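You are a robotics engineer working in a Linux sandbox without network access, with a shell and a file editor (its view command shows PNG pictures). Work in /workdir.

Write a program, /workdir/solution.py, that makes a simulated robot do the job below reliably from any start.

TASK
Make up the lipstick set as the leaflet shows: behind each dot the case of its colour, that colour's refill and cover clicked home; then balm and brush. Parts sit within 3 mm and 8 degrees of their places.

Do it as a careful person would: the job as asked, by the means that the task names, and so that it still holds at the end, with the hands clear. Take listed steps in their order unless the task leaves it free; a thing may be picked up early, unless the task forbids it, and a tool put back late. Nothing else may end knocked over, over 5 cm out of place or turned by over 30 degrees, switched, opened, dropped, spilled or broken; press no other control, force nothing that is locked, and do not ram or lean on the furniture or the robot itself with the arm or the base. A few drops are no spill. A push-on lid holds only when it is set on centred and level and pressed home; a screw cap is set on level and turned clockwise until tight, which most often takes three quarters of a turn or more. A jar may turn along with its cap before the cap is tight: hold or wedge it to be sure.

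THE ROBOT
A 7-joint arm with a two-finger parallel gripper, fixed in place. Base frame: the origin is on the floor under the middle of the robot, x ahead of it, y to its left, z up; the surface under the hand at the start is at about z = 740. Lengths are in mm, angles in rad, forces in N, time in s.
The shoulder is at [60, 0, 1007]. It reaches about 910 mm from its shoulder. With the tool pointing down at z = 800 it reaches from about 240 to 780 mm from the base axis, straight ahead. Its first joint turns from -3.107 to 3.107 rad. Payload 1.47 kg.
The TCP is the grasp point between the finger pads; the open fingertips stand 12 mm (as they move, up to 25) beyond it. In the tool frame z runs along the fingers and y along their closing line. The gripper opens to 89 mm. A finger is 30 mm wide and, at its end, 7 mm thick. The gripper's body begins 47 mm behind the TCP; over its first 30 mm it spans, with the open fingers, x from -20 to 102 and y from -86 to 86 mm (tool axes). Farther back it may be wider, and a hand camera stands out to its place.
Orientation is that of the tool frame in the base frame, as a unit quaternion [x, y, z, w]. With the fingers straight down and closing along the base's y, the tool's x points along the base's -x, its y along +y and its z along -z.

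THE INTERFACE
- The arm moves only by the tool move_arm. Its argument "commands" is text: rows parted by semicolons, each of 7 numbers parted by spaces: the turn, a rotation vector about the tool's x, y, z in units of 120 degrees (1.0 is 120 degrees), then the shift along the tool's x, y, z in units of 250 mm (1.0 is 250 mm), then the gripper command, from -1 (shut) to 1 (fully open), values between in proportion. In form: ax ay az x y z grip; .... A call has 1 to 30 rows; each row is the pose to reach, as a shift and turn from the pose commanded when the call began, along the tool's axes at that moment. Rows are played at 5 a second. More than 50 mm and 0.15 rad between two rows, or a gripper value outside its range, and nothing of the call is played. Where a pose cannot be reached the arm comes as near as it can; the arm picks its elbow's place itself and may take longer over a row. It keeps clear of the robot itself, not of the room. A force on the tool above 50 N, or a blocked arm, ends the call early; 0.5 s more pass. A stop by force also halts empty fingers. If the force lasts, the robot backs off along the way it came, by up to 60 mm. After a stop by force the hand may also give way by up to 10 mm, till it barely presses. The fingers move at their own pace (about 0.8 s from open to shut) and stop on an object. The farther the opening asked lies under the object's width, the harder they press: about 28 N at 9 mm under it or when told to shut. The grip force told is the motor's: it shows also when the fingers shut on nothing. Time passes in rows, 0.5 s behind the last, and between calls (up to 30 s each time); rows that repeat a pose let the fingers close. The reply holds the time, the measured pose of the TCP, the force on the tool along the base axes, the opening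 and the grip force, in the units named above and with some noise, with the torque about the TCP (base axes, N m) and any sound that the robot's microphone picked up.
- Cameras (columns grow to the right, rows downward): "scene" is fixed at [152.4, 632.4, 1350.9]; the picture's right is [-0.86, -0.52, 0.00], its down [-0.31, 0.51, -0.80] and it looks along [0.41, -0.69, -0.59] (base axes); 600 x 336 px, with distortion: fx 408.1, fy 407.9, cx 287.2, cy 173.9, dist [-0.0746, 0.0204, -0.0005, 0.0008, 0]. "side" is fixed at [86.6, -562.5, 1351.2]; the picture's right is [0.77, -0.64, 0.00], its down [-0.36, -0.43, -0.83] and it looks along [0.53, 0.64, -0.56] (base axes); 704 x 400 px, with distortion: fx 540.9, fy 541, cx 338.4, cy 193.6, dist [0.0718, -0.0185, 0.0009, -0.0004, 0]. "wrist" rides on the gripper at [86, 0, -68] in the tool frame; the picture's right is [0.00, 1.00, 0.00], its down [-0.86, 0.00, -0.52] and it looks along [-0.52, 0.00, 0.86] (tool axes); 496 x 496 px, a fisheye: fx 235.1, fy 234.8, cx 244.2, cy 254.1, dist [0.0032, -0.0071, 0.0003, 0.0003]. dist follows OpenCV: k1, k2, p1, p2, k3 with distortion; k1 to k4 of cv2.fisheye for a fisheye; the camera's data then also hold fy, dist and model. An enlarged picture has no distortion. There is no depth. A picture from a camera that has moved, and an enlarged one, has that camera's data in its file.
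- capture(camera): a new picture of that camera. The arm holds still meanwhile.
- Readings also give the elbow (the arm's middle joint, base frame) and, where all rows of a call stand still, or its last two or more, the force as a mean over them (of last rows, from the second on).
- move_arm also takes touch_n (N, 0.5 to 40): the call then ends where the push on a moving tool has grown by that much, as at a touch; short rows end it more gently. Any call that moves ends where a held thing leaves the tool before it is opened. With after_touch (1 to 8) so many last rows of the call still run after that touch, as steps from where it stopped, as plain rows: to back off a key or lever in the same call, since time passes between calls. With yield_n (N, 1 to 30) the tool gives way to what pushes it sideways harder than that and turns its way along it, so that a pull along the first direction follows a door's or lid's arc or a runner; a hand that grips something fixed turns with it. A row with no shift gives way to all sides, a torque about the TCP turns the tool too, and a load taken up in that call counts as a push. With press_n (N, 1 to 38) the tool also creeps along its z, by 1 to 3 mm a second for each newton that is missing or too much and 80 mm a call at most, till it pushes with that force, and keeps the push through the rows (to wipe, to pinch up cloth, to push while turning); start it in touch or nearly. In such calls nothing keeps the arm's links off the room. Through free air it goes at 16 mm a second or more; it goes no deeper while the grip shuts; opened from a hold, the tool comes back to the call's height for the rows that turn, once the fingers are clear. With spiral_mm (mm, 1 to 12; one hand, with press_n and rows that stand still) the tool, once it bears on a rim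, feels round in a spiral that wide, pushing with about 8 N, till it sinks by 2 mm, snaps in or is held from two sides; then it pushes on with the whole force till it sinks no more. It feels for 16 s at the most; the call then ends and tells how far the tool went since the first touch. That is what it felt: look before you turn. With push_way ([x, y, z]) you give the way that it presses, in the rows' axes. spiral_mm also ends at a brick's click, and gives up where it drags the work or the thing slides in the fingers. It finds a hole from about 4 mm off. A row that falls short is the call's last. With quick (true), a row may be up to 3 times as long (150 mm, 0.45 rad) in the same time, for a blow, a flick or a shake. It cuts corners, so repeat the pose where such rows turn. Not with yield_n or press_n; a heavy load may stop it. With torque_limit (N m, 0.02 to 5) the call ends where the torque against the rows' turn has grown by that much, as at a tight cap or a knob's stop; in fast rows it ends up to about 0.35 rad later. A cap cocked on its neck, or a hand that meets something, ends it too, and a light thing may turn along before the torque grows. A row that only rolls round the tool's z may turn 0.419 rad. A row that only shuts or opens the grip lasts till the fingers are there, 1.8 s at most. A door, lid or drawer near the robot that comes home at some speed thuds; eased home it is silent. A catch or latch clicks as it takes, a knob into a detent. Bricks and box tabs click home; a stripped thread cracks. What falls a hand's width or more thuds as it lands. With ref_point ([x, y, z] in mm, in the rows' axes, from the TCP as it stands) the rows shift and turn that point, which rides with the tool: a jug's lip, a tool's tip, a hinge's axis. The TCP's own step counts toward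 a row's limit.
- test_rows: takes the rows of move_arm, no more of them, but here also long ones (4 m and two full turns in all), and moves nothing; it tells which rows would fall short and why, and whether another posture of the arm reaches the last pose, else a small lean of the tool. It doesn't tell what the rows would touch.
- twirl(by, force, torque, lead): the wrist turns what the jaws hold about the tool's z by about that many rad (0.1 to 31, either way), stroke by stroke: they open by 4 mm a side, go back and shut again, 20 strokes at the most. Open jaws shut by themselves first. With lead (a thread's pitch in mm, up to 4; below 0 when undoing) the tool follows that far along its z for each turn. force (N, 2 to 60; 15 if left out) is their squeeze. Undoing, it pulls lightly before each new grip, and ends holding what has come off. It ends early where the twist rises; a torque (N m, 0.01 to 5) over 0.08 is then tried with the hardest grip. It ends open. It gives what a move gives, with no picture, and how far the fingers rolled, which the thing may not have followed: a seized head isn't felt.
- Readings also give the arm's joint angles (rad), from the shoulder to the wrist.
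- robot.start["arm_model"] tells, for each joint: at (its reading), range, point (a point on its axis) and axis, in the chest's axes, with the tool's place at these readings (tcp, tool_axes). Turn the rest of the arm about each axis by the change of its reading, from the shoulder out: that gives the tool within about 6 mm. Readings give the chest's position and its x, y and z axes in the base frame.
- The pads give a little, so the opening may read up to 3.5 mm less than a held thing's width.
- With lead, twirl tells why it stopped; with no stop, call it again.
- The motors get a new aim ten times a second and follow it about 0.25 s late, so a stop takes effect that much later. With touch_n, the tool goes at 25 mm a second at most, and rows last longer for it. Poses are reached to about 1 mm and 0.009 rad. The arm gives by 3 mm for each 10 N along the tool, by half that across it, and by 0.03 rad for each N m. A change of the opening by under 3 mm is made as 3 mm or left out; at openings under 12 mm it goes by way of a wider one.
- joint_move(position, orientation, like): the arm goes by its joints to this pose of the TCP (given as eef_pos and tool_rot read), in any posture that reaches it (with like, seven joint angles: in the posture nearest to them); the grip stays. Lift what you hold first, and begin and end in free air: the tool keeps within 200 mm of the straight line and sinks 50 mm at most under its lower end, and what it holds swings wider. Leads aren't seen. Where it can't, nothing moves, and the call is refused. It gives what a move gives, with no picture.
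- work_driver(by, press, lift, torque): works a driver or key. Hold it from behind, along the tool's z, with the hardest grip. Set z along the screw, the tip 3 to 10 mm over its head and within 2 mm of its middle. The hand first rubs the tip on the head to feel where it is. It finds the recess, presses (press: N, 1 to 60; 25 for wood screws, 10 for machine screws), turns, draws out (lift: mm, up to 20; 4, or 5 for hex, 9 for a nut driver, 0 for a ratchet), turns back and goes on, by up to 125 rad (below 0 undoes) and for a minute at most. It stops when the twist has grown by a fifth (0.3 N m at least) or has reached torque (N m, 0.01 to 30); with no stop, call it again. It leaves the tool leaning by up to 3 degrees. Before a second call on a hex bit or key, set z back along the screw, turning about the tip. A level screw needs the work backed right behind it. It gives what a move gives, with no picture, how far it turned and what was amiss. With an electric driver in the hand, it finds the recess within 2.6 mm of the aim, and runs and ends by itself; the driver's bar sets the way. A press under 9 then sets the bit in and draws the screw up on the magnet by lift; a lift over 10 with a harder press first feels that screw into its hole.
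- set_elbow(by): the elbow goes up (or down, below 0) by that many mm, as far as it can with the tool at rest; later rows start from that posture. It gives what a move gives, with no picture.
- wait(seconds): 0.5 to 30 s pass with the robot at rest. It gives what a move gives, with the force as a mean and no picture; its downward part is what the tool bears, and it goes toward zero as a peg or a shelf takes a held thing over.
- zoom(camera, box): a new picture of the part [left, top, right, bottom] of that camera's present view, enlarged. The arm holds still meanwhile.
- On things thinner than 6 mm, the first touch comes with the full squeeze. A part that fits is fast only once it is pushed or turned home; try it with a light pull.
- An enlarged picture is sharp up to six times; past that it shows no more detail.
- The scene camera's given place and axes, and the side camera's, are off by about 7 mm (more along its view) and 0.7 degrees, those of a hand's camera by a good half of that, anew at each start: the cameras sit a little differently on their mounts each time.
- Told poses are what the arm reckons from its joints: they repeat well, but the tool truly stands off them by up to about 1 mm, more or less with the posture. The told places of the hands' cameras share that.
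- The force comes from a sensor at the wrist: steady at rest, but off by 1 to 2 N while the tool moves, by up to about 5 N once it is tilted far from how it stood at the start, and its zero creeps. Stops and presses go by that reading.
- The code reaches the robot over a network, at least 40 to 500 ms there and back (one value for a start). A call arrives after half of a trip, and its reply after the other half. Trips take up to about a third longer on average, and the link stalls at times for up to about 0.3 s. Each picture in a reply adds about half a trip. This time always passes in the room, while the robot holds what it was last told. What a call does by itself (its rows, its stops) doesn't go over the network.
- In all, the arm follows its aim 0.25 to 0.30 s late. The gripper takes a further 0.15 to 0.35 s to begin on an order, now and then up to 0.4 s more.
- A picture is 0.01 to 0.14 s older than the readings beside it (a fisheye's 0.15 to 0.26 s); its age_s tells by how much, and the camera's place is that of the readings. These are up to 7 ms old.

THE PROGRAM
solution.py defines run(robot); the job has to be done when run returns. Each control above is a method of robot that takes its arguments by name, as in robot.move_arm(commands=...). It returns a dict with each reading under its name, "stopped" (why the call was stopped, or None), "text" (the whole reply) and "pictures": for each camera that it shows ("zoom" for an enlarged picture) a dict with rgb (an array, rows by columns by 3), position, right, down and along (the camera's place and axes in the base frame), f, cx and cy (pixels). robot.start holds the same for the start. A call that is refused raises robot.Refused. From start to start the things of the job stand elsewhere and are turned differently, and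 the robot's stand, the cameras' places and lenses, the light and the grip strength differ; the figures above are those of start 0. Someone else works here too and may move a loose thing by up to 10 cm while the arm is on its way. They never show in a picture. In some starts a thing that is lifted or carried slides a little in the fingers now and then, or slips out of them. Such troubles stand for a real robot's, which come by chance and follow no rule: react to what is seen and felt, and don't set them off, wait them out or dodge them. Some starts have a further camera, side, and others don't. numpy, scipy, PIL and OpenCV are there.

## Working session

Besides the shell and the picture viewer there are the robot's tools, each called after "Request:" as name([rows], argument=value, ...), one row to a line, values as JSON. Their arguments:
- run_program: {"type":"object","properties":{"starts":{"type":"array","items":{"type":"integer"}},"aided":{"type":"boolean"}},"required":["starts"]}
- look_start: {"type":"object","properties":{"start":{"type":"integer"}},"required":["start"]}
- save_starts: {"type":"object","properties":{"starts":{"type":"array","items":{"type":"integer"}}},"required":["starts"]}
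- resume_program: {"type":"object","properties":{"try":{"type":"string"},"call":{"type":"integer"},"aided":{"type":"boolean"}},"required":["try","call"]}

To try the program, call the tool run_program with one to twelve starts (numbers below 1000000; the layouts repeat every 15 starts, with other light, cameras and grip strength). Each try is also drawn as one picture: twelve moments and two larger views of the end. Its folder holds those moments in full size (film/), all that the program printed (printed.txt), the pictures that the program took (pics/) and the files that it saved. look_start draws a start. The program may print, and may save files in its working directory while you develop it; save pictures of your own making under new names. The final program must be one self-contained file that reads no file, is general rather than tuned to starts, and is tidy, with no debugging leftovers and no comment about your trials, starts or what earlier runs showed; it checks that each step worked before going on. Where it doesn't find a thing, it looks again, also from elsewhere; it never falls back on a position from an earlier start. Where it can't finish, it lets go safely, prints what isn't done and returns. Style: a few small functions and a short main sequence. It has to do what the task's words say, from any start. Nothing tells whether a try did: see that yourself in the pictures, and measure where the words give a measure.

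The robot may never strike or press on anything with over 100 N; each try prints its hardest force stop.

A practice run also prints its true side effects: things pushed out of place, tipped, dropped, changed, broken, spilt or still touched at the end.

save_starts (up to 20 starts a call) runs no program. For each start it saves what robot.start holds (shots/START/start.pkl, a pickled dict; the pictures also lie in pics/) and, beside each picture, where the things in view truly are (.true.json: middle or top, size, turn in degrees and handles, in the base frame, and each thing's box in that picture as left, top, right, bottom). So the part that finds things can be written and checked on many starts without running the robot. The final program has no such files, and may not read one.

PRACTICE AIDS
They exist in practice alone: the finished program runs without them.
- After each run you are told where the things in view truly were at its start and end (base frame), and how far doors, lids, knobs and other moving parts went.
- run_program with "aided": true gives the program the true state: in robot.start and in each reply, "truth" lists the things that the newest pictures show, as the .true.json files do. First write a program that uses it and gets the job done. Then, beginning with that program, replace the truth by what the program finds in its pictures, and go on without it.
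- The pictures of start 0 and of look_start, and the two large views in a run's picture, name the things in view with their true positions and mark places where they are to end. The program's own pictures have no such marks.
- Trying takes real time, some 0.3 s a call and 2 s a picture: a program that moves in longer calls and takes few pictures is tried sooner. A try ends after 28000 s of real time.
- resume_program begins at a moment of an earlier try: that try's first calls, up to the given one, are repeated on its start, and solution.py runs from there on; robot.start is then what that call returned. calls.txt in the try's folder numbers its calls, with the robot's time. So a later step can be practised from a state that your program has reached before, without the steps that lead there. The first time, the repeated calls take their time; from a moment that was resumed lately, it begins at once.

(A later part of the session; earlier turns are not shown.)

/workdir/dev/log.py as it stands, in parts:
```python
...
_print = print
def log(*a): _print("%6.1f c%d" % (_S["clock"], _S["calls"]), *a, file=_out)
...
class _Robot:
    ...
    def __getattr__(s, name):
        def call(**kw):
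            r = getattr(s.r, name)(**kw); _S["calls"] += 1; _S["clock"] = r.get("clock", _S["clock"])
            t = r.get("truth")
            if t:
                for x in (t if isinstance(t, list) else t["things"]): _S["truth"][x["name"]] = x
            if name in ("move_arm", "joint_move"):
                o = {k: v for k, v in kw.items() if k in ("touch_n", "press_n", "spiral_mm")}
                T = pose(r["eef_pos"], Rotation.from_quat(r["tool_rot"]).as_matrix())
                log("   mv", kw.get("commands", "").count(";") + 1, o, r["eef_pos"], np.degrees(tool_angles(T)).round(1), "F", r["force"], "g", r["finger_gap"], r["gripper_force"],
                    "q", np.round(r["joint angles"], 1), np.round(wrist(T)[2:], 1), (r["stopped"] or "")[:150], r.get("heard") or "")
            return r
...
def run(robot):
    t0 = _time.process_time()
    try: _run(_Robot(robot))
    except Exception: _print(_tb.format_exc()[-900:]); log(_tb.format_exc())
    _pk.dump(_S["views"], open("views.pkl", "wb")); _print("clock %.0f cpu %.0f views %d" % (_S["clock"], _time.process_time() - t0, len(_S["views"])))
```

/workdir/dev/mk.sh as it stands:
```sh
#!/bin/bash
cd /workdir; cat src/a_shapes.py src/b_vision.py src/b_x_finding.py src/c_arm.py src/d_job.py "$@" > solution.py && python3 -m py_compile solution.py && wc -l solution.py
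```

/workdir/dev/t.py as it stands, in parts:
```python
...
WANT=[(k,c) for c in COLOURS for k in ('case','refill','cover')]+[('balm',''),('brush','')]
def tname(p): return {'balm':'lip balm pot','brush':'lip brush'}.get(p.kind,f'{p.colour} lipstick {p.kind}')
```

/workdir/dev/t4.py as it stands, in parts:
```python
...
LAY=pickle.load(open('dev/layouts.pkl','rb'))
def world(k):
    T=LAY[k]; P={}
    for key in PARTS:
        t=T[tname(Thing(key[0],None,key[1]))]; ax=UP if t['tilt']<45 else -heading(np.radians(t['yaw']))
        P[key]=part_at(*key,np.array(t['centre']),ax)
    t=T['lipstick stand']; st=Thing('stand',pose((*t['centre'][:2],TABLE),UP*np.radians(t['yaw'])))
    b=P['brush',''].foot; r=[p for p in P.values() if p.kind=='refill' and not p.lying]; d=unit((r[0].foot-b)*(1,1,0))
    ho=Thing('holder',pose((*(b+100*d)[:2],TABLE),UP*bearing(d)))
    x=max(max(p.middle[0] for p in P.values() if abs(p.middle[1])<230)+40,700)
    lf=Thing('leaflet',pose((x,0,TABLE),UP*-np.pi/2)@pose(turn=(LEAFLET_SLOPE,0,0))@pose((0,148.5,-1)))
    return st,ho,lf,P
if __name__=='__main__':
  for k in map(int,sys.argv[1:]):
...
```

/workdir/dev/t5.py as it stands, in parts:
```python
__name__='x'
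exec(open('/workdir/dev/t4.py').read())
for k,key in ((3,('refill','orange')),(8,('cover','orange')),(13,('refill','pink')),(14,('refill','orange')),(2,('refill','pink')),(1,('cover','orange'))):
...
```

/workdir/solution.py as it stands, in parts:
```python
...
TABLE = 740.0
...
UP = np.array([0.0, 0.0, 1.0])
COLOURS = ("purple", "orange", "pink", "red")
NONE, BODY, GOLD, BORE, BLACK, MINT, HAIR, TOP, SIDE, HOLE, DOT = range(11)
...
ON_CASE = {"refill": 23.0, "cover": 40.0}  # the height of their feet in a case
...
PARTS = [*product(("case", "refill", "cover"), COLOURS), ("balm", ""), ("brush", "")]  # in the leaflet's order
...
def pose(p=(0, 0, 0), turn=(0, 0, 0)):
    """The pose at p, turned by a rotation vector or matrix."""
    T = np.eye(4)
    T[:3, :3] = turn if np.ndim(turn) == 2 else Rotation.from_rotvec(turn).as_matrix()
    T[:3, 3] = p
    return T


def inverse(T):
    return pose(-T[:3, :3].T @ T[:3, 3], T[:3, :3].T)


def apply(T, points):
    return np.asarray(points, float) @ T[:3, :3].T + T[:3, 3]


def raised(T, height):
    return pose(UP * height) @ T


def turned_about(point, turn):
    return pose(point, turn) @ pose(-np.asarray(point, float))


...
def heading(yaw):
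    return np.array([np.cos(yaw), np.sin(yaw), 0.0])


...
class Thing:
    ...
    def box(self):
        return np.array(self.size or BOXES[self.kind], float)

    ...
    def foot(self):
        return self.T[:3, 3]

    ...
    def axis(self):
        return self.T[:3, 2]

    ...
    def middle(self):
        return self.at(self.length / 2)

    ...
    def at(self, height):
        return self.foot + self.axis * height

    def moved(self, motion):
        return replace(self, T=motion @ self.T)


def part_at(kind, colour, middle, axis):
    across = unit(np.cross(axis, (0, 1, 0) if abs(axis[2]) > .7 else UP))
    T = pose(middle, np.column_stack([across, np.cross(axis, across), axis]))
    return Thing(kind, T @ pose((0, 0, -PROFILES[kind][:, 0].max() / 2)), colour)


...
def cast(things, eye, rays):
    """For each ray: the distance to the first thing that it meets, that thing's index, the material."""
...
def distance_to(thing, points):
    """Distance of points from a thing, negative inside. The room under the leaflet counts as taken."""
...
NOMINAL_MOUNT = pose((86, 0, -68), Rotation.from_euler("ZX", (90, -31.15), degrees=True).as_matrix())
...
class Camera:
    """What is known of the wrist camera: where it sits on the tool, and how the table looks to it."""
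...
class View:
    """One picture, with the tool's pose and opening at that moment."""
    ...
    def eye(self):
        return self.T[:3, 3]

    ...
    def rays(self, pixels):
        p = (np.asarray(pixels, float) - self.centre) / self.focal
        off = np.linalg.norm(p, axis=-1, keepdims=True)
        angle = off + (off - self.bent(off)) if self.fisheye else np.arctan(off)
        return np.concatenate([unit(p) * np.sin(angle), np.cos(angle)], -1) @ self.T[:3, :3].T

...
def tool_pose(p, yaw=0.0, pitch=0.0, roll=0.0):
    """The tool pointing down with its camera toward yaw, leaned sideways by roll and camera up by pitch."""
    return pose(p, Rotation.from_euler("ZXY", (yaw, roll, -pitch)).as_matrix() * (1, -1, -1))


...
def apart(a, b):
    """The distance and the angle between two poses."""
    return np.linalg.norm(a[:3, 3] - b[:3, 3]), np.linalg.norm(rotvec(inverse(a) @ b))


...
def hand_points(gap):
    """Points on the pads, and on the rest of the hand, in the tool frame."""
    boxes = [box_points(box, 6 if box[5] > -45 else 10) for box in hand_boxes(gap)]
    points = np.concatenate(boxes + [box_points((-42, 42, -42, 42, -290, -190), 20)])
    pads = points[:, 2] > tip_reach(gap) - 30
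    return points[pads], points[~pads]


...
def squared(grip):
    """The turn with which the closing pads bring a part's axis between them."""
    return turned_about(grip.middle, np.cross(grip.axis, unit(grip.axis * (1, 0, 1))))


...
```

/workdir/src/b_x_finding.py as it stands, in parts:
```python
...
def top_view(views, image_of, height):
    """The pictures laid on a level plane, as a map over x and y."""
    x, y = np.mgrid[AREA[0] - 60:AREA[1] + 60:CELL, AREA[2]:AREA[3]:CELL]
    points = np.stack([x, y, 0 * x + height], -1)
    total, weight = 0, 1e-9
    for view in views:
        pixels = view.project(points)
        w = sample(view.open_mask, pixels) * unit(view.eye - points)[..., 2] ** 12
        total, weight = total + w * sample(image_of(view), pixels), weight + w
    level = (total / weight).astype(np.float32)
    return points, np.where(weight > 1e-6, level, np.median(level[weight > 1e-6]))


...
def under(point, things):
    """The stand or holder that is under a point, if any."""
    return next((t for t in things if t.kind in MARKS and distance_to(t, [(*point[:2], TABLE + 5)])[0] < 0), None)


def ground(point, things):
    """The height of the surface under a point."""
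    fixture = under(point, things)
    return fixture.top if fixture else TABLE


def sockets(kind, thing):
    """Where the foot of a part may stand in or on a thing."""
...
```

Request:
run_program(starts=[0,4,17], aided=true)

```text
start 0: the program ran to its end; ended at 39 s after 18 calls; force stops 0; side effects: none; picture: runs/009_start0/film.png
truly, at the start (base frame, mm): lipstick stand middle [530.0, 31.0, 755.0], turned 160.0 degrees; red lipstick case middle [626.0, 161.0, 760.0], turned -65.0 degrees; pink lipstick case middle [534.0, 150.0, 760.0], turned -81.0 degrees; orange lipstick case middle [536.0, 300.0, 760.0], turned -88.0 degrees; purple lipstick case middle [698.0, 86.0, 760.0], turned 172.0 degrees; lip brush middle [569.0, -335.0, 795.0], turned -75.0 degrees; lip balm pot middle [692.0, 24.0, 758.0], turned -62.0 degrees; red lipstick refill middle [531.0, -189.0, 775.0], turned -75.0 degrees; red lipstick cover middle [659.0, 206.0, 750.0], turned -1.0 degrees; pink lipstick refill middle [556.0, -286.0, 775.0], turned -75.0 degrees; pink lipstick cover middle [585.0, 273.0, 762.0], turned -98.0 degrees; orange lipstick refill middle [647.0, -146.0, 748.0], turned 49.0 degrees; orange lipstick cover middle [565.0, 193.0, 762.0], turned -115.0 degrees; purple lipstick refill middle [544.0, -238.0, 775.0], turned -75.0 degrees; purple lipstick cover middle [575.0, 352.0, 750.0], turned -14.0 degrees; refill holder middle [544.0, -238.0, 752.0], turned -75.0 degrees
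truly, at the end (base frame, mm): lipstick stand middle [530.0, 31.0, 755.0], turned 160.0 degrees; red lipstick case middle [626.0, 161.0, 760.0], turned -65.0 degrees; pink lipstick case middle [534.0, 150.0, 760.0], turned -81.0 degrees; orange lipstick case middle [536.0, 300.0, 760.0], turned -88.0 degrees; purple lipstick case middle [698.0, 86.0, 760.0], turned 172.0 degrees; lip brush middle [569.0, -335.0, 795.0], turned -75.0 degrees; lip balm pot middle [692.0, 24.0, 758.0], turned -62.0 degrees; red lipstick refill middle [531.0, -189.0, 775.0], turned -75.0 degrees; red lipstick cover middle [659.0, 206.0, 750.0], turned -1.0 degrees; pink lipstick refill middle [556.0, -286.0, 775.0], turned -75.0 degrees; pink lipstick cover middle [585.0, 273.0, 762.0], turned -98.0 degrees; orange lipstick refill middle [647.0, -146.0, 748.0], turned 49.0 degrees; orange lipstick cover middle [565.0, 193.0, 762.0], turned -115.0 degrees; purple lipstick refill middle [544.0, -238.0, 775.0], turned -75.0 degrees; purple lipstick cover middle [575.0, 352.0, 750.0], turned -14.0 degrees
in kin), key=lambda option: option[0])
              ~~~^^^^^^^^^^^^^^^^^^^^^^^^^^^^^^^^^^^^^^^^^^^^^^^^^^^^^^^^^^^^^^^^^^^^^^^^^^^^^^^^^^^
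  File "solution.py", line 1178, in <genexpr>
    _, part = max((explain(close, point, key, things) for key in kin), key=lambda option: option[0])
                   ~~~~~~~^^^^^^^^^^^^^^^^^^^^^^^^^^^
  File "solution.py", line 690, in explain
    trials = [best_shift(view, part, things, shifts(9, 3), 2.4) for part in postures(key, view.eye, point, things)]
                                                                            ~~~~~~~~^^^^^^^^^^^^^^^^^^^^^^^^^^^^^^
  File "solution.py", line 675, in postures
    rests = [(probe.length / 2, UP)] + [(probe.length / 2, -UP)] * (probe.radius > 10)
                                       ~~~~~~~~~~~~~~~~~~~~~~~~~~^~~~~~~~~~~~~~~~~~~~~
TypeError: can't multiply sequence by non-int of type 'numpy.bool'

clock 38 cpu 4 views 9

start 4: the program ran to its end; ended at 34 s after 18 calls; force stops 0; side effects: none; picture: runs/009_start4/film.png
truly, at the start (base frame, mm): lipstick stand middle [499.0, 4.0, 755.0], turned 166.0 degrees; red lipstick case middle [512.0, 229.0, 760.0], turned -74.0 degrees; pink lipstick case middle [647.0, 11.0, 760.0], turned -99.0 degrees; orange lipstick case middle [474.0, 185.0, 760.0], turned -95.0 degrees; purple lipstick case middle [599.0, 175.0, 760.0], turned -94.0 degrees; lip brush middle [615.0, -370.0, 795.0], turned -94.0 degrees; lip balm pot middle [495.0, -228.0, 758.0], turned 120.0 degrees; red lipstick refill middle [625.0, -220.0, 775.0], turned -94.0 degrees; red lipstick cover middle [679.0, 54.0, 762.0], turned -85.0 degrees; pink lipstick refill middle [618.0, -320.0, 775.0], turned -94.0 degrees; pink lipstick cover middle [688.0, 234.0, 762.0], turned -129.0 degrees; orange lipstick refill middle [629.0, -170.0, 775.0], turned -94.0 degrees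; orange lipstick cover middle [639.0, 135.0, 762.0], turned -101.0 degrees; purple lipstick refill middle [622.0, -270.0, 775.0], turned -94.0 degrees; purple lipstick cover middle [569.0, 312.0, 762.0], turned -98.0 degrees
truly, at the end (base frame, mm): lipstick stand middle [499.0, 4.0, 755.0], turned 166.0 degrees; red lipstick case middle [512.0, 229.0, 760.0], turned -74.0 degrees; pink lipstick case middle [647.0, 11.0, 760.0], turned -99.0 degrees; orange lipstick case middle [474.0, 185.0, 760.0], turned -95.0 degrees; purple lipstick case middle [599.0, 175.0, 760.0], turned -94.0 degrees; lip brush middle [615.0, -370.0, 795.0], turned -94.0 degrees; lip balm pot middle [495.0, -228.0, 758.0], turned 120.0 degrees; red lipstick refill middle [625.0, -220.0, 775.0], turned -94.0 degrees; red lipstick cover middle [679.0, 54.0, 762.0], turned -85.0 degrees; pink lipstick refill middle [618.0, -320.0, 775.0], turned -94.0 degrees; pink lipstick cover middle [688.0, 234.0, 762.0], turned -129.0 degrees; orange lipstick refill middle [629.0, -170.0, 775.0], turned -94.0 degrees; orange lipstick cover middle [639.0, 135.0, 762.0], turned -101.0 degrees; purple lipstick refill middle [622.0, -270.0, 775.0], turned -94.0 degrees; purple lipstick cover middle [569.0, 312.0, 762.0], turned -98.0 degrees
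in kin), key=lambda option: option[0])
              ~~~^^^^^^^^^^^^^^^^^^^^^^^^^^^^^^^^^^^^^^^^^^^^^^^^^^^^^^^^^^^^^^^^^^^^^^^^^^^^^^^^^^^
  File "solution.py", line 1178, in <genexpr>
    _, part = max((explain(close, point, key, things) for key in kin), key=lambda option: option[0])
                   ~~~~~~~^^^^^^^^^^^^^^^^^^^^^^^^^^^
  File "solution.py", line 690, in explain
    trials = [best_shift(view, part, things, shifts(9, 3), 2.4) for part in postures(key, view.eye, point, things)]
                                                                            ~~~~~~~~^^^^^^^^^^^^^^^^^^^^^^^^^^^^^^
  File "solution.py", line 675, in postures
    rests = [(probe.length / 2, UP)] + [(probe.length / 2, -UP)] * (probe.radius > 10)
                                       ~~~~~~~~~~~~~~~~~~~~~~~~~~^~~~~~~~~~~~~~~~~~~~~
TypeError: can't multiply sequence by non-int of type 'numpy.bool'

clock 34 cpu 4 views 9

start 17: the program ran to its end; ended at 37 s after 18 calls; force stops 0; side effects: none; picture: runs/009_start17/film.png
truly, at the start (base frame, mm): lipstick stand middle [587.0, 92.0, 755.0], turned -14.0 degrees; red lipstick case middle [576.0, 282.0, 760.0], turned -119.0 degrees; pink lipstick case middle [613.0, 203.0, 760.0], turned 91.0 degrees; orange lipstick case middle [579.0, 359.0, 760.0], turned -115.0 degrees; purple lipstick case middle [529.0, 291.0, 760.0], turned -54.0 degrees; lip brush middle [683.0, -352.0, 795.0], turned -111.0 degrees; lip balm pot middle [491.0, -191.0, 758.0], turned 101.0 degrees; red lipstick refill middle [737.0, -212.0, 775.0], turned -111.0 degrees; red lipstick cover middle [713.0, 259.0, 762.0], turned -98.0 degrees; pink lipstick refill middle [701.0, -306.0, 775.0], turned -111.0 degrees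; pink lipstick cover middle [653.0, 307.0, 762.0], turned -125.0 degrees; orange lipstick refill middle [755.0, -166.0, 775.0], turned -111.0 degrees; orange lipstick cover middle [728.0, 184.0, 762.0], turned -94.0 degrees; purple lipstick refill middle [719.0, -259.0, 775.0], turned -111.0 degrees; purple lipstick cover middle [690.0, 411.0, 750.0], turned 71.0 degrees
truly, at the end (base frame, mm): lipstick stand middle [587.0, 92.0, 755.0], turned -14.0 degrees; red lipstick case middle [576.0, 282.0, 760.0], turned -119.0 degrees; pink lipstick case middle [613.0, 203.0, 760.0], turned 91.0 degrees; orange lipstick case middle [579.0, 359.0, 760.0], turned -115.0 degrees; purple lipstick case middle [529.0, 291.0, 760.0], turned -54.0 degrees; lip brush middle [683.0, -352.0, 795.0], turned -111.0 degrees; lip balm pot middle [491.0, -191.0, 758.0], turned 101.0 degrees; red lipstick refill middle [737.0, -212.0, 775.0], turned -111.0 degrees; red lipstick cover middle [713.0, 259.0, 762.0], turned -98.0 degrees; pink lipstick refill middle [701.0, -306.0, 775.0], turned -111.0 degrees; pink lipstick cover middle [653.0, 307.0, 762.0], turned -125.0 degrees; orange lipstick refill middle [755.0, -166.0, 775.0], turned -111.0 degrees; orange lipstick cover middle [728.0, 184.0, 762.0], turned -94.0 degrees; purple lipstick refill middle [719.0, -259.0, 775.0], turned -111.0 degrees; purple lipstick cover middle [690.0, 411.0, 750.0], turned 71.0 degrees
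in kin), key=lambda option: option[0])
              ~~~^^^^^^^^^^^^^^^^^^^^^^^^^^^^^^^^^^^^^^^^^^^^^^^^^^^^^^^^^^^^^^^^^^^^^^^^^^^^^^^^^^^
  File "solution.py", line 1178, in <genexpr>
    _, part = max((explain(close, point, key, things) for key in kin), key=lambda option: option[0])
                   ~~~~~~~^^^^^^^^^^^^^^^^^^^^^^^^^^^
  File "solution.py", line 690, in explain
    trials = [best_shift(view, part, things, shifts(9, 3), 2.4) for part in postures(key, view.eye, point, things)]
                                                                            ~~~~~~~~^^^^^^^^^^^^^^^^^^^^^^^^^^^^^^
  File "solution.py", line 675, in postures
    rests = [(probe.length / 2, UP)] + [(probe.length / 2, -UP)] * (probe.radius > 10)
                                       ~~~~~~~~~~~~~~~~~~~~~~~~~~^~~~~~~~~~~~~~~~~~~~~
TypeError: can't multiply sequence by non-int of type 'numpy.bool'

clock 36 cpu 4 views 9
```

```bash
cd /workdir && sed -i 's/\[(probe.length \/ 2, -UP)\] \* (probe.radius > 10)/[(probe.length \/ 2, -UP)] * (probe.kind not in HOLDER_FLOOR)/' src/b_x_finding.py && cat > dev/mock.py <<'E'
"""crude stand-in robot: python3 dev/mock.py layout [events]"""
import sys,os,pickle,time
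src=open('/workdir/solution.py').read(); os.makedirs('/tmp/mock'+sys.argv[1],exist_ok=True); os.chdir('/tmp/mock'+sys.argv[1])
exec(compile(src,'solution.py','exec'))
LAY=pickle.load(open('/workdir/dev/layouts.pkl','rb'))
def tname(p): return {'balm':'lip balm pot','brush':'lip brush'}.get(p.kind,f'{p.colour} lipstick {p.kind}')
t4=open('/workdir/dev/t4.py').read(); exec(t4[t4.index('def world'):t4.index('if __name__')])
RGB=dict(purple=(70,40,85),pink=(170,100,120),red=(140,35,35),orange=(190,95,40))
LENS=pickle.load(open('/workdir/shots/0/start.pkl','rb'))['pictures']['wrist']
rng=np.random.default_rng(0)
class Mock:
    class Refused(Exception): pass
    def __init__(s,k,ev):
        s.st,s.ho,s.lf,s.P=world(k); s.T=tool_pose((470,0,1040),np.pi); s.cmd=s.T; s.gap=89; s.held=None; s.clock=0; s.ev=ev; s.clicked=set(); s.n=0; s.grips=0
        s.cam=Camera(NOMINAL_MOUNT@pose((1,-2,2),(.004,-.005,.003))); s.start=s.reply(); s.start['pictures']={'wrist':LENS}
    def all(s): return [s.st,s.ho,s.lf,*s.P.values()]+([s.held.moved(s.T)] if s.held else [])
    def reply(s,stopped=None,heard=None,F=0):
        return {'eef_pos':list(s.T[:3,3].round(1)),'tool_rot':list(Rotation.from_matrix(s.T[:3,:3]).as_quat().round(3)),'finger_gap':s.gap,'gripper_force':0,'force':[0,0,F],'stopped':stopped,'heard':heard,'joint angles':[0],'clock':s.clock,
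          'truth':[dict(name=tname(p),centre=p.middle,tilt=np.degrees(np.arccos(min(1,p.axis[2]))).round()) for p in s.all()[3:]]}
    def joint_move(s,position,orientation,like): s.T=s.cmd=pose(position,Rotation.from_quat(orientation).as_matrix()); return s.reply()
    def wait(s,seconds): return s.reply()
    def floor(s,p):
        if p.lying: return ground(p.middle,[s.st,s.ho])+p.radius
        z=ground(p.foot,[s.st,s.ho])
        for t in [s.st,s.ho,*s.P.values()]:
            for f in sockets(p.kind,t):
                d=np.hypot(*(f-p.foot)[:2])
                if t.kind=='case':
                    if d<15: return f[2]+1.5*(p.key not in s.clicked) if d<1.2 else t.top+20*(p.kind=='cover')
                elif d<1.1: z=f[2]
        return z
    def move_arm(s,commands,touch_n=None,press_n=None,spiral_mm=None,push_way=None):
        rows=np.array([[float(v) for v in r.split()] for r in commands.split(';')]); assert len(rows)<=30 and np.isfinite(rows).all()
        c0=prev=s.cmd; s.clock+=.5
        for r in rows:
            T=c0@pose(r[3:6]*250,r[:3]*np.radians(120)); d,a=apart(prev,T); assert d<=50 and a<=.15 and abs(r[6])<=1,(d,a); prev=T; s.clock+=.2
            s.cmd=T; s.T=pose(rng.normal(0,.15,3))@T
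            if s.held:
                p=s.held.moved(s.T); pen=s.floor(p)-p.foot[2]
                if pen>1.5 and touch_n: s.T=raised(s.T,pen); s.cmd=raised(T,pen); return s.reply('touch',F=3)
                if pen>3: log('MOCK hard push',pen)
                if d>30 and ('slip%d'%s.grips) in s.ev:
                    s.ev.remove('slip%d'%s.grips); m=p.middle+[30,-40,0]; m[2]=ground(m,[s.st,s.ho])+p.radius; s.P[p.key]=part_at(*p.key,m,heading(rng.uniform(0,6))); s.held=None; s.gap=(r[6]+1)*44.5; log('MOCK slip'); return s.reply('held thing left')
                if d>30 and ('slide%d'%s.grips) in s.ev: s.ev.remove('slide%d'%s.grips); s.held=s.held.moved(pose((1,0,4),(0,.06,0))); log('MOCK slide')
                if d>30 and ('stand%d'%s.grips) in s.ev:
                    s.ev.remove('stand%d'%s.grips); M=pose((-60,-30,0))@turned_about(s.st.foot,UP*.2); s.P={k:q.moved(M) if under(q.foot,[s.st]) else q for k,q in s.P.items()}; s.st=s.st.moved(M); log('MOCK stand moved')
            elif d>30:
                for e in list(s.ev):
                    if e.startswith('move%d:'%s.grips): s.ev.remove(e); k=PARTS[int(e.split(':')[1])]; s.P[k]=s.P[k].moved(pose((-80,40,0))); log('MOCK moved',k)
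            g=(r[6]+1)*44.5
            if s.held and g>2*s.held.radius+1:
                p=s.held.moved(s.T); s.P[p.key]=p.moved(pose(UP*(s.floor(p)-p.foot[2]))); s.held=None
            if not s.held and g<s.gap:
                for k,p in list(s.P.items()):
                    q=p.moved(inverse(s.T)); pts=np.array([q.at(h) for h in np.linspace(0,q.length,12)])
                    if g<2*p.radius and ((abs(pts[:,0])<15)&(abs(pts[:,1])<6)&(pts[:,2]<25)&(pts[:,2]>-15)).any() and not (k[0]=='refill' and np.linalg.norm(s.P['cover',k[1]].middle-p.middle)<20):
                        s.held=q.moved(pose((0,-q.middle[1],0))@squared(q)); del s.P[k]; s.grips+=1; break
            s.gap=2*s.held.radius-.2 if s.held else g
            pts=apply(s.T,np.concatenate(hand_points(round(s.gap)))); c=[(distance_to(t,pts).min(),t.name) for t in [s.st,s.ho,s.lf,*s.P.values()]]+[(pts[:,2].min()-TABLE,'table')]
            if min(c)[0]<-.5: log('MOCK COLLISION',min(c))
        if press_n and s.held:
            p=s.held.moved(s.T); heard=None
            if spiral_mm:
                f=min((f for t in [s.st,*s.P.values()] for f in sockets(p.kind,t)),key=lambda f:np.linalg.norm((f-p.foot)[:2])); s.T=pose((f-p.foot)*(1,1,0))@s.T; p=s.held.moved(s.T)
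            if press_n>12 and p.kind in ON_CASE and p.key not in s.clicked: s.clicked.add(p.key); heard='snap'
            s.T=s.cmd=raised(s.T,s.floor(p)-p.foot[2]); return s.reply(None,heard,press_n)
        return s.reply()
    def render(s,pic):
        v=View(pic,s.T,s.gap,s.cam); px=np.mgrid[:496,:496].T.reshape(-1,2); rays=v.rays(px); th=s.all()+v.hand
        d,i,m=cast(th,v.eye,rays); im=np.full((len(px),3),105.)
        for j,t in enumerate(th):
            w=np.flatnonzero(i==j); mm=m[w]
            if t.turned: c=np.array(RGB.get(t.colour,(0,0,0))); pal={BODY:c,BORE:c*.4,GOLD:(150,115,45),MINT:(95,130,108),BLACK:(25,25,25),HAIR:(80,50,30),NONE:c}
            else: c=np.array(dict(stand=(180,180,178),holder=(175,140,100),leaflet=(160,160,158),hand=(35,35,35))[t.kind]); pal={TOP:c,SIDE:c*.75,HOLE:(70,70,70),DOT:c}
            for k,c in pal.items(): im[w[mm==k]]=c
            if t.kind=='stand':
                w=w[mm==DOT]; x=apply(inverse(t.T),v.eye+rays[w]*d[w,None])[:,0]; im[w]=np.array([RGB[c] for c in COLOURS])[np.clip(((100-x)//50).astype(int),0,3)]*1.2
        pic['rgb']=np.clip(cv2.GaussianBlur(im.reshape(496,496,3),(0,0),.7)+rng.normal(0,2,(496,496,3)),0,255).astype(np.uint8); return pic
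    def capture(s,camera): return {'pictures':{'wrist':s.render(dict(LENS))},'truth':s.reply()['truth']}
    def zoom(s,camera,box):
        assert 0<=min(box) and max(box)<=496
        v=View(LENS,np.eye(4),89,Camera(np.eye(4))); r=v.rays([[box[0],(box[1]+box[3])/2],[box[2],(box[1]+box[3])/2],[(box[0]+box[2])/2,box[1]],[(box[0]+box[2])/2,box[3]]]); u=r[:,:2]/np.maximum(r[:,2:],.1)
        f=496/np.ptp(u,axis=0).max(); c=248-f*(u.max(0)+u.min(0))/2
        return {'pictures':{'zoom':s.render(dict(rgb=LENS['rgb'],f=f,cx=c[0],cy=c[1]))}}
m=Mock(int(sys.argv[1]),sys.argv[2:]); run(m); _print(len(m.clicked),[k for k,p in m.P.items() if not under(p.foot,[m.st])])
E
dev/mk.sh dev/log.py; time python3 dev/mock.py 0; grep -v " mv " /tmp/mock0/out.txt | cut -c1-200 | head -70
```

```text
1545 solution.py
The set is made up.
clock 454 cpu 80 views 111
8 []
   3.7 c3 view 0 fisheye
   6.2 c5 view 1 fisheye
   8.7 c7 view 2 fisheye
  11.2 c9 view 3 fisheye
  14.5 c11 view 4 fisheye
  17.8 c13 view 5 fisheye
  21.1 c15 view 6 fisheye
  21.1 c15 locate stand True [530.02  31.04 740.  ]
  21.1 c15 locate holder True [ 544.05 -238.19  740.  ]
  21.1 c15 survey {'leaflet': (array([804.17,   0.86, 871.86]), np.float64(-90.1)), 'stand': (array([530.02,  31.04, 740.  ]), np.float64(160.0)), 'holder': (array([ 544.05, -238.19,  740.  ]), np.flo
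  24.4 c17 view 7 fisheye
  24.4 c18 view 8 zoom [574.28 354.83 765.  ]
  24.4 c18   seen purple cover [575.15 352.06 750.5 ] [-0.97  0.24  0.  ] True [1634.93    0.98    1.  ] err [0.15 0.06 0.5 ] tilt 90.0
  24.4 c19 view 9 zoom [564.91 192.91 765.  ]
  24.4 c19   seen orange cover [565.1  193.34 762.51] [0. 0. 1.] True [1240.43    0.98    0.94] err [0.1  0.34 0.51] tilt 0.0
  24.4 c20 view 10 zoom [531.89 294.92 765.  ]
  24.4 c20   seen orange case [536.07 299.98 760.  ] [0. 0. 1.] True [1153.63    0.99    0.99] err [ 0.07 -0.02  0.  ] tilt 0.0
  24.4 c21 view 11 zoom [584.84 271.62 765.  ]
  24.4 c21   seen pink cover [585.11 273.16 762.51] [0. 0. 1.] True [1128.84    0.98    0.99] err [0.11 0.16 0.51] tilt 0.0
  24.4 c22 view 12 zoom [538.85 165.56 765.  ]
  24.4 c22   seen pink case [533.97 149.92 760.  ] [0. 0. 1.] True [1335.04    0.97    1.  ] err [-0.03 -0.08  0.  ] tilt 0.0
  24.4 c23 view 13 zoom [654.2  216.74 765.  ]
  24.4 c23   seen red cover [658.95 206.18 750.5 ] [-1.    0.02  0.  ] True [1410.13    0.97    0.99] err [-0.05  0.18  0.5 ] tilt 90.0
  24.4 c24 view 14 zoom [624.93 175.49 765.  ]
  24.4 c24   seen red case [626.02 160.82 760.  ] [0. 0. 1.] True [1312.46    0.98    1.  ] err [ 0.02 -0.18  0.  ] tilt 0.0
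  26.9 c26 view 15 fisheye
  26.9 c27 view 16 zoom [703.73  83.35 765.  ]
  26.9 c27   seen purple case [698.2   85.93 760.  ] [0. 0. 1.] True [1083.5     0.97    0.97] err [ 0.2  -0.07  0.  ] tilt 0.0
  26.9 c28 view 17 zoom [ 639.74 -133.39  765.  ]
  26.9 c28   seen orange refill [ 647.05 -146.17  748.  ] [-0.66 -0.75  0.  ] True [1040.21    0.98    1.  ] err [ 0.05 -0.17  0.  ] tilt 90.0
  26.9 c29 view 18 zoom [690.29  26.34 765.  ]
  26.9 c29   seen balm [692.15  23.91 758.01] [0. 0. 1.] True [1640.75    0.99    0.97] err [ 0.15 -0.09  0.01] tilt 0.0
  26.9 c30 view 19 zoom [ 531.57 -189.77  795.  ]
  26.9 c30   seen brush [ 514.47 -262.23  746.  ] [ 0.17 -0.98  0.  ] False [0.  0.5 0. ] err [-54.53  72.77 -49.  ] tilt 0.0
  26.9 c31 view 20 zoom [ 519.1  -141.35  795.  ]
  26.9 c31   seen brush [ 499.16 -202.82  746.  ] [ 0.17 -0.98  0.  ] False [0.  0.5 0. ] err [-69.84 132.18 -49.  ] tilt 0.0
  29.4 c33 view 21 fisheye
  29.4 c34 view 22 zoom [ 540.15 -244.15  765.  ]
  29.4 c34   seen purple refill [ 543.72 -238.19  774.51] [0. 0. 1.] True [595.14   0.97   1.  ] err [-0.28 -0.19 -0.49] tilt 0.0
  29.4 c35 view 23 zoom [ 552.71 -295.54  765.  ]
  29.4 c35   seen pink refill [ 555.72 -286.28  774.51] [0. 0. 1.] True [628.34   0.95   1.  ] err [-0.28 -0.28 -0.49] tilt 0.0
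  29.4 c36 view 24 zoom [ 526.5  -192.18  765.  ]
  29.4 c36   seen red refill [ 530.71 -189.08  774.51] [0. 0. 1.] True [570.89   0.99   1.  ] err [-0.29 -0.08 -0.49] tilt 0.0
  29.4 c37 view 25 zoom [ 564.05 -360.23  765.  ]
  29.4 c37   seen brush [ 568.92 -334.42  795.51] [0. 0. 1.] True [912.47   0.88   0.99] err [-0.08  0.58  0.51] tilt 0.0
  29.4 c37 == PLAN purple case [698.2   85.93 760.  ] [60. -0.  0.] -> seat cost 0.1
  32.7 c39 view 26 fisheye
  32.7 c40 view 27 zoom [698.2   85.93 760.  ]
  32.7 c40   seen purple case [697.95  86.1  760.  ] [0. 0. 1.] True [1214.34    0.98    0.98] err [-0.05  0.1   0.  ] tilt 0.0
  37.2 c43 forget ('case', 'purple')
  41.9 c47 view 28 fisheye
  43.6 c49 view 29 zoom [464.35  69.97 784.55]
  43.6 c49 grip purple case foot [ 0.15  0.   49.2 ] -> [ 0.13 -0.05 49.11] turn [-0.  0.  0.] [1181.7     0.99    1.  ] err [-0.03  0.04 -0.01] tilt 0.0
  43.6 c49 mouth [464.31  69.85 770.  ] stand [529.98  31.02 740.  ] foot [464.31  70.08 779.19]
  52.0 c56 view 30 fisheye
  52.0 c56 == PLAN orange case [536.07 299.98 760.  ] [30. -0.  0.] -> seat cost 0.0
  54.5 c58 view 31 fisheye
  54.5 c59 view 32 zoom [536.07 299.98 760.  ]
  54.5 c59   seen orange case [536.06 300.07 760.  ] [0. 0. 1.] True [1245.76    0.99    0.99] err [0.06 0.07 0.  ] tilt 0.0
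  58.8 c62 forget ('case', 'orange')
  63.5 c66 view 33 fisheye
  65.6 c68 view 34 zoom [511.18  52.77 784.45]
  65.6 c68 grip orange case foot [-0.22  0.   49.2 ] -> [ 0.14 -0.04 49.13] turn [-0.   0.1  0. ] [1171.32    0.99    0.99] err [-0.1   0.03 -0.09] tilt 0.0
  65.6 c68 mouth [511.3   52.73 770.  ] stand [530.    31.02 740.  ] foot [511.44  52.84 778.97]
  74.0 c75 view 35 fisheye
  74.0 c75 == PLAN pink case [533.97 149.92 760.  ] [15. -0.  0.] -> seat cost 0.0
  75.7 c77 view 36 fisheye
  75.7 c78 view 37 zoom [533.97 149.92 760.  ]
  75.7 c78   seen pink case [534.01 150.01 760.  ] [0. 0. 1.] True [1230.71    0.98    1.  ] err [0.01 0.01 0.  ] tilt 0.0
  80.2 c81 forget ('case', 'pink')
real	0m57.826s
user	1m19.480s
sys	0m1.808s
```

Request:
run_program(starts=[0,4,17], aided=true)

```text
start 0: the program ran to its end; ended at 1154 s after 648 calls; force stops 0; side effects: ls cover red is still touched; picture: runs/010_start0/film.png
truly, at the start (base frame, mm): lipstick stand middle [530.0, 31.0, 755.0], turned 160.0 degrees; red lipstick case middle [626.0, 161.0, 760.0], turned -65.0 degrees; pink lipstick case middle [534.0, 150.0, 760.0], turned -81.0 degrees; orange lipstick case middle [536.0, 300.0, 760.0], turned -88.0 degrees; purple lipstick case middle [698.0, 86.0, 760.0], turned 172.0 degrees; lip brush middle [569.0, -335.0, 795.0], turned -75.0 degrees; lip balm pot middle [692.0, 24.0, 758.0], turned -62.0 degrees; red lipstick refill middle [531.0, -189.0, 775.0], turned -75.0 degrees; red lipstick cover middle [659.0, 206.0, 750.0], turned -1.0 degrees; pink lipstick refill middle [556.0, -286.0, 775.0], turned -75.0 degrees; pink lipstick cover middle [585.0, 273.0, 762.0], turned -98.0 degrees; orange lipstick refill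 middle [647.0, -146.0, 748.0], turned 49.0 degrees; orange lipstick cover middle [565.0, 193.0, 762.0], turned -115.0 degrees; purple lipstick refill middle [544.0, -238.0, 775.0], turned -75.0 degrees; purple lipstick cover middle [575.0, 352.0, 750.0], turned -14.0 degrees; refill holder middle [544.0, -238.0, 752.0], turned -75.0 degrees
truly, at the end (base frame, mm): lipstick stand middle [530.0, 31.0, 755.0], turned 160.0 degrees; red lipstick case middle [601.0, 19.0, 828.0], turned -76.0 degrees; pink lipstick case middle [559.0, 37.0, 772.0], turned -92.0 degrees; orange lipstick case middle [550.0, 189.0, 750.0], turned -30.0 degrees; purple lipstick case middle [464.0, 70.0, 772.0], turned 127.0 degrees; lip brush middle [568.0, -335.0, 795.0], turned -75.0 degrees; lip balm pot middle [692.0, 24.0, 758.0], turned -62.0 degrees; red lipstick refill middle [602.0, 19.0, 859.0], turned -58.0 degrees; red lipstick cover middle [603.0, 19.0, 871.0], turned 91.0 degrees; pink lipstick refill middle [559.0, 37.0, 803.0], turned -9.0 degrees; pink lipstick cover middle [397.0, -79.0, 762.0], turned -146.0 degrees; orange lipstick refill middle [565.0, 215.0, 750.0], turned 150.0 degrees; orange lipstick cover middle [571.0, 226.0, 750.0], turned -30.0 degrees; purple lipstick refill middle [464.0, 70.0, 803.0], turned -12.0 degrees; purple lipstick cover middle [464.0, 70.0, 815.0], turned 106.0 degrees; leaflet middle [855.0, 51.0, 873.0], turned -90.0 degrees
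purple case: things have moved
purple refill: the arm was stopped on its way
orange refill: the arm was stopped on its way
orange refill: the arm was stopped on its way
pink refill: the arm was stopped on its way
red refill: the arm was stopped on its way
purple cover: the arm was stopped on its way
orange cover: it does not go in
orange cover: it does not go in
orange cover: the arm was stopped on its way
orange cover: the arm was stopped on its way
orange cover: there is no room for the hand
pink cover: the arm was stopped on its way
red cover: the arm was stopped on its way
py", line 1543, in run
    try: _run(_Robot(robot))
         ~~~~^^^^^^^^^^^^^^^
  File "solution.py", line 1482, in run
    put_in_place(scene, key)
    ~~~~~~~~~~~~^^^^^^^^^^^^
  File "solution.py", line 1469, in put_in_place
    advance(scene, key)
    ~~~~~~~^^^^^^^^^^^^
  File "solution.py", line 1438, in advance
    carry(scene, lambda: scene.seat(key))
    ~~~~~^^^^^^^^^^^^^^^^^^^^^^^^^^^^^^^^
  File "solution.py", line 1347, in carry
    if apart(goal.T, goal_of().T)[0] < 4 and cost(tool, goal, scene.standing()) < np.inf:
                     ~~~~~~~^^
  File "solution.py", line 1438, in <lambda>
    carry(scene, lambda: scene.seat(key))
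                         ~~~~~~~~~~^^^^^
  File "solution.py", line 1091, in seat
    return Thing(kind, pose(self.parts["case", colour].at(ON_CASE[kind])), colour)
                            ~~~~~~~~~~^^^^^^^^^^^^^^^^
KeyError: ('case', 'red')

clock 1152 cpu 55 views 175

start 4: the program ran to its end; ended at 308 s after 226 calls; force stops 0; side effects: ls refill pink is still touched; picture: runs/010_start4/film.png
truly, at the start (base frame, mm): lipstick stand middle [499.0, 4.0, 755.0], turned 166.0 degrees; red lipstick case middle [512.0, 229.0, 760.0], turned -74.0 degrees; pink lipstick case middle [647.0, 11.0, 760.0], turned -99.0 degrees; orange lipstick case middle [474.0, 185.0, 760.0], turned -95.0 degrees; purple lipstick case middle [599.0, 175.0, 760.0], turned -94.0 degrees; lip brush middle [615.0, -370.0, 795.0], turned -94.0 degrees; lip balm pot middle [495.0, -228.0, 758.0], turned 120.0 degrees; red lipstick refill middle [625.0, -220.0, 775.0], turned -94.0 degrees; red lipstick cover middle [679.0, 54.0, 762.0], turned -85.0 degrees; pink lipstick refill middle [618.0, -320.0, 775.0], turned -94.0 degrees; pink lipstick cover middle [688.0, 234.0, 762.0], turned -129.0 degrees; orange lipstick refill middle [629.0, -170.0, 775.0], turned -94.0 degrees; orange lipstick cover middle [639.0, 135.0, 762.0], turned -101.0 degrees; purple lipstick refill middle [622.0, -270.0, 775.0], turned -94.0 degrees; purple lipstick cover middle [569.0, 312.0, 762.0], turned -98.0 degrees
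truly, at the end (base frame, mm): lipstick stand middle [499.0, 4.0, 755.0], turned 166.0 degrees; red lipstick case middle [576.0, 0.0, 772.0], turned -104.0 degrees; pink lipstick case middle [528.0, 11.0, 847.0], turned -99.0 degrees; orange lipstick case middle [478.0, 24.0, 772.0], turned -125.0 degrees; purple lipstick case middle [430.0, 36.0, 772.0], turned -110.0 degrees; lip brush middle [614.0, -370.0, 795.0], turned -94.0 degrees; lip balm pot middle [495.0, -228.0, 758.0], turned 120.0 degrees; red lipstick refill middle [624.0, -220.0, 775.0], turned -94.0 degrees; red lipstick cover middle [679.0, 54.0, 762.0], turned -85.0 degrees; pink lipstick refill middle [529.0, 11.0, 877.0], turned -151.0 degrees; pink lipstick cover middle [688.0, 234.0, 762.0], turned -129.0 degrees; orange lipstick refill middle [478.0, 24.0, 803.0], turned -34.0 degrees; orange lipstick cover middle [639.0, 135.0, 762.0], turned -101.0 degrees; purple lipstick refill middle [430.0, 36.0, 803.0], turned -34.0 degrees; purple lipstick cover middle [569.0, 312.0, 762.0], turned -98.0 degrees; refill holder middle [621.0, -270.0, 752.0], turned -94.0 degrees
purple case: things have moved
purple refill: the arm was stopped on its way
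orange refill: the arm was stopped on its way
pink refill: the arm was stopped on its way
y", line 1543, in run
    try: _run(_Robot(robot))
         ~~~~^^^^^^^^^^^^^^^
  File "solution.py", line 1482, in run
    put_in_place(scene, key)
    ~~~~~~~~~~~~^^^^^^^^^^^^
  File "solution.py", line 1469, in put_in_place
    advance(scene, key)
    ~~~~~~~^^^^^^^^^^^^
  File "solution.py", line 1438, in advance
    carry(scene, lambda: scene.seat(key))
    ~~~~~^^^^^^^^^^^^^^^^^^^^^^^^^^^^^^^^
  File "solution.py", line 1347, in carry
    if apart(goal.T, goal_of().T)[0] < 4 and cost(tool, goal, scene.standing()) < np.inf:
                     ~~~~~~~^^
  File "solution.py", line 1438, in <lambda>
    carry(scene, lambda: scene.seat(key))
                         ~~~~~~~~~~^^^^^
  File "solution.py", line 1091, in seat
    return Thing(kind, pose(self.parts["case", colour].at(ON_CASE[kind])), colour)
                            ~~~~~~~~~~^^^^^^^^^^^^^^^^
KeyError: ('case', 'pink')

clock 308 cpu 24 views 73

start 17: the program ran to its end; ended at 904 s after 534 calls; force stops 0; side effects: none; picture: runs/010_start17/film.png
truly, at the start (base frame, mm): lipstick stand middle [587.0, 92.0, 755.0], turned -14.0 degrees; red lipstick case middle [576.0, 282.0, 760.0], turned -119.0 degrees; pink lipstick case middle [613.0, 203.0, 760.0], turned 91.0 degrees; orange lipstick case middle [579.0, 359.0, 760.0], turned -115.0 degrees; purple lipstick case middle [529.0, 291.0, 760.0], turned -54.0 degrees; lip brush middle [683.0, -352.0, 795.0], turned -111.0 degrees; lip balm pot middle [491.0, -191.0, 758.0], turned 101.0 degrees; red lipstick refill middle [737.0, -212.0, 775.0], turned -111.0 degrees; red lipstick cover middle [713.0, 259.0, 762.0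], turned -98.0 degrees; pink lipstick refill middle [701.0, -306.0, 775.0], turned -111.0 degrees; pink lipstick cover middle [653.0, 307.0, 762.0], turned -125.0 degrees; orange lipstick refill middle [755.0, -166.0, 775.0], turned -111.0 degrees; orange lipstick cover middle [728.0, 184.0, 762.0], turned -94.0 degrees; purple lipstick refill middle [719.0, -259.0, 775.0], turned -111.0 degrees; purple lipstick cover middle [690.0, 411.0, 750.0], turned 71.0 degrees
truly, at the end (base frame, mm): lipstick stand middle [587.0, 92.0, 755.0], turned -14.0 degrees; red lipstick case middle [511.0, 96.0, 772.0], turned -127.0 degrees; pink lipstick case middle [560.0, 84.0, 772.0], turned 93.0 degrees; orange lipstick case middle [608.0, 72.0, 772.0], turned -134.0 degrees; purple lipstick case middle [660.0, -62.0, 751.0], turned -18.0 degrees; lip brush middle [545.0, 133.0, 802.0], turned -66.0 degrees; lip balm pot middle [643.0, 107.0, 770.0], turned 146.0 degrees; red lipstick refill middle [511.0, 96.0, 803.0], turned -72.0 degrees; red lipstick cover middle [400.0, 160.0, 762.0], turned -82.0 degrees; pink lipstick refill middle [560.0, 84.0, 803.0], turned -16.0 degrees; pink lipstick cover middle [599.0, 240.0, 762.0], turned -127.0 degrees; orange lipstick refill middle [608.0, 72.0, 803.0], turned -52.0 degrees; orange lipstick cover middle [540.0, -60.0, 762.0], turned -109.0 degrees; purple lipstick refill middle [670.0, -33.0, 751.0], turned 58.0 degrees; purple lipstick cover middle [674.0, -21.0, 751.0], turned 162.0 degrees
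purple refill: the arm was stopped on its way
orange refill: the arm was stopped on its way
pink refill: the arm was stopped on its way
red refill: the arm was stopped on its way
purple cover: the arm was stopped on its way
purple cover: the arm was stopped on its way
purple cover: there is no room for the hand
orange cover: it does not go in
pink cover: the arm was stopped on its way
red cover: the arm was stopped on its way
Not done: purple case, purple refill, orange refill, pink refill, red refill, purple cover, orange cover, pink cover, red cover
clock 904 cpu 42 views 139
```

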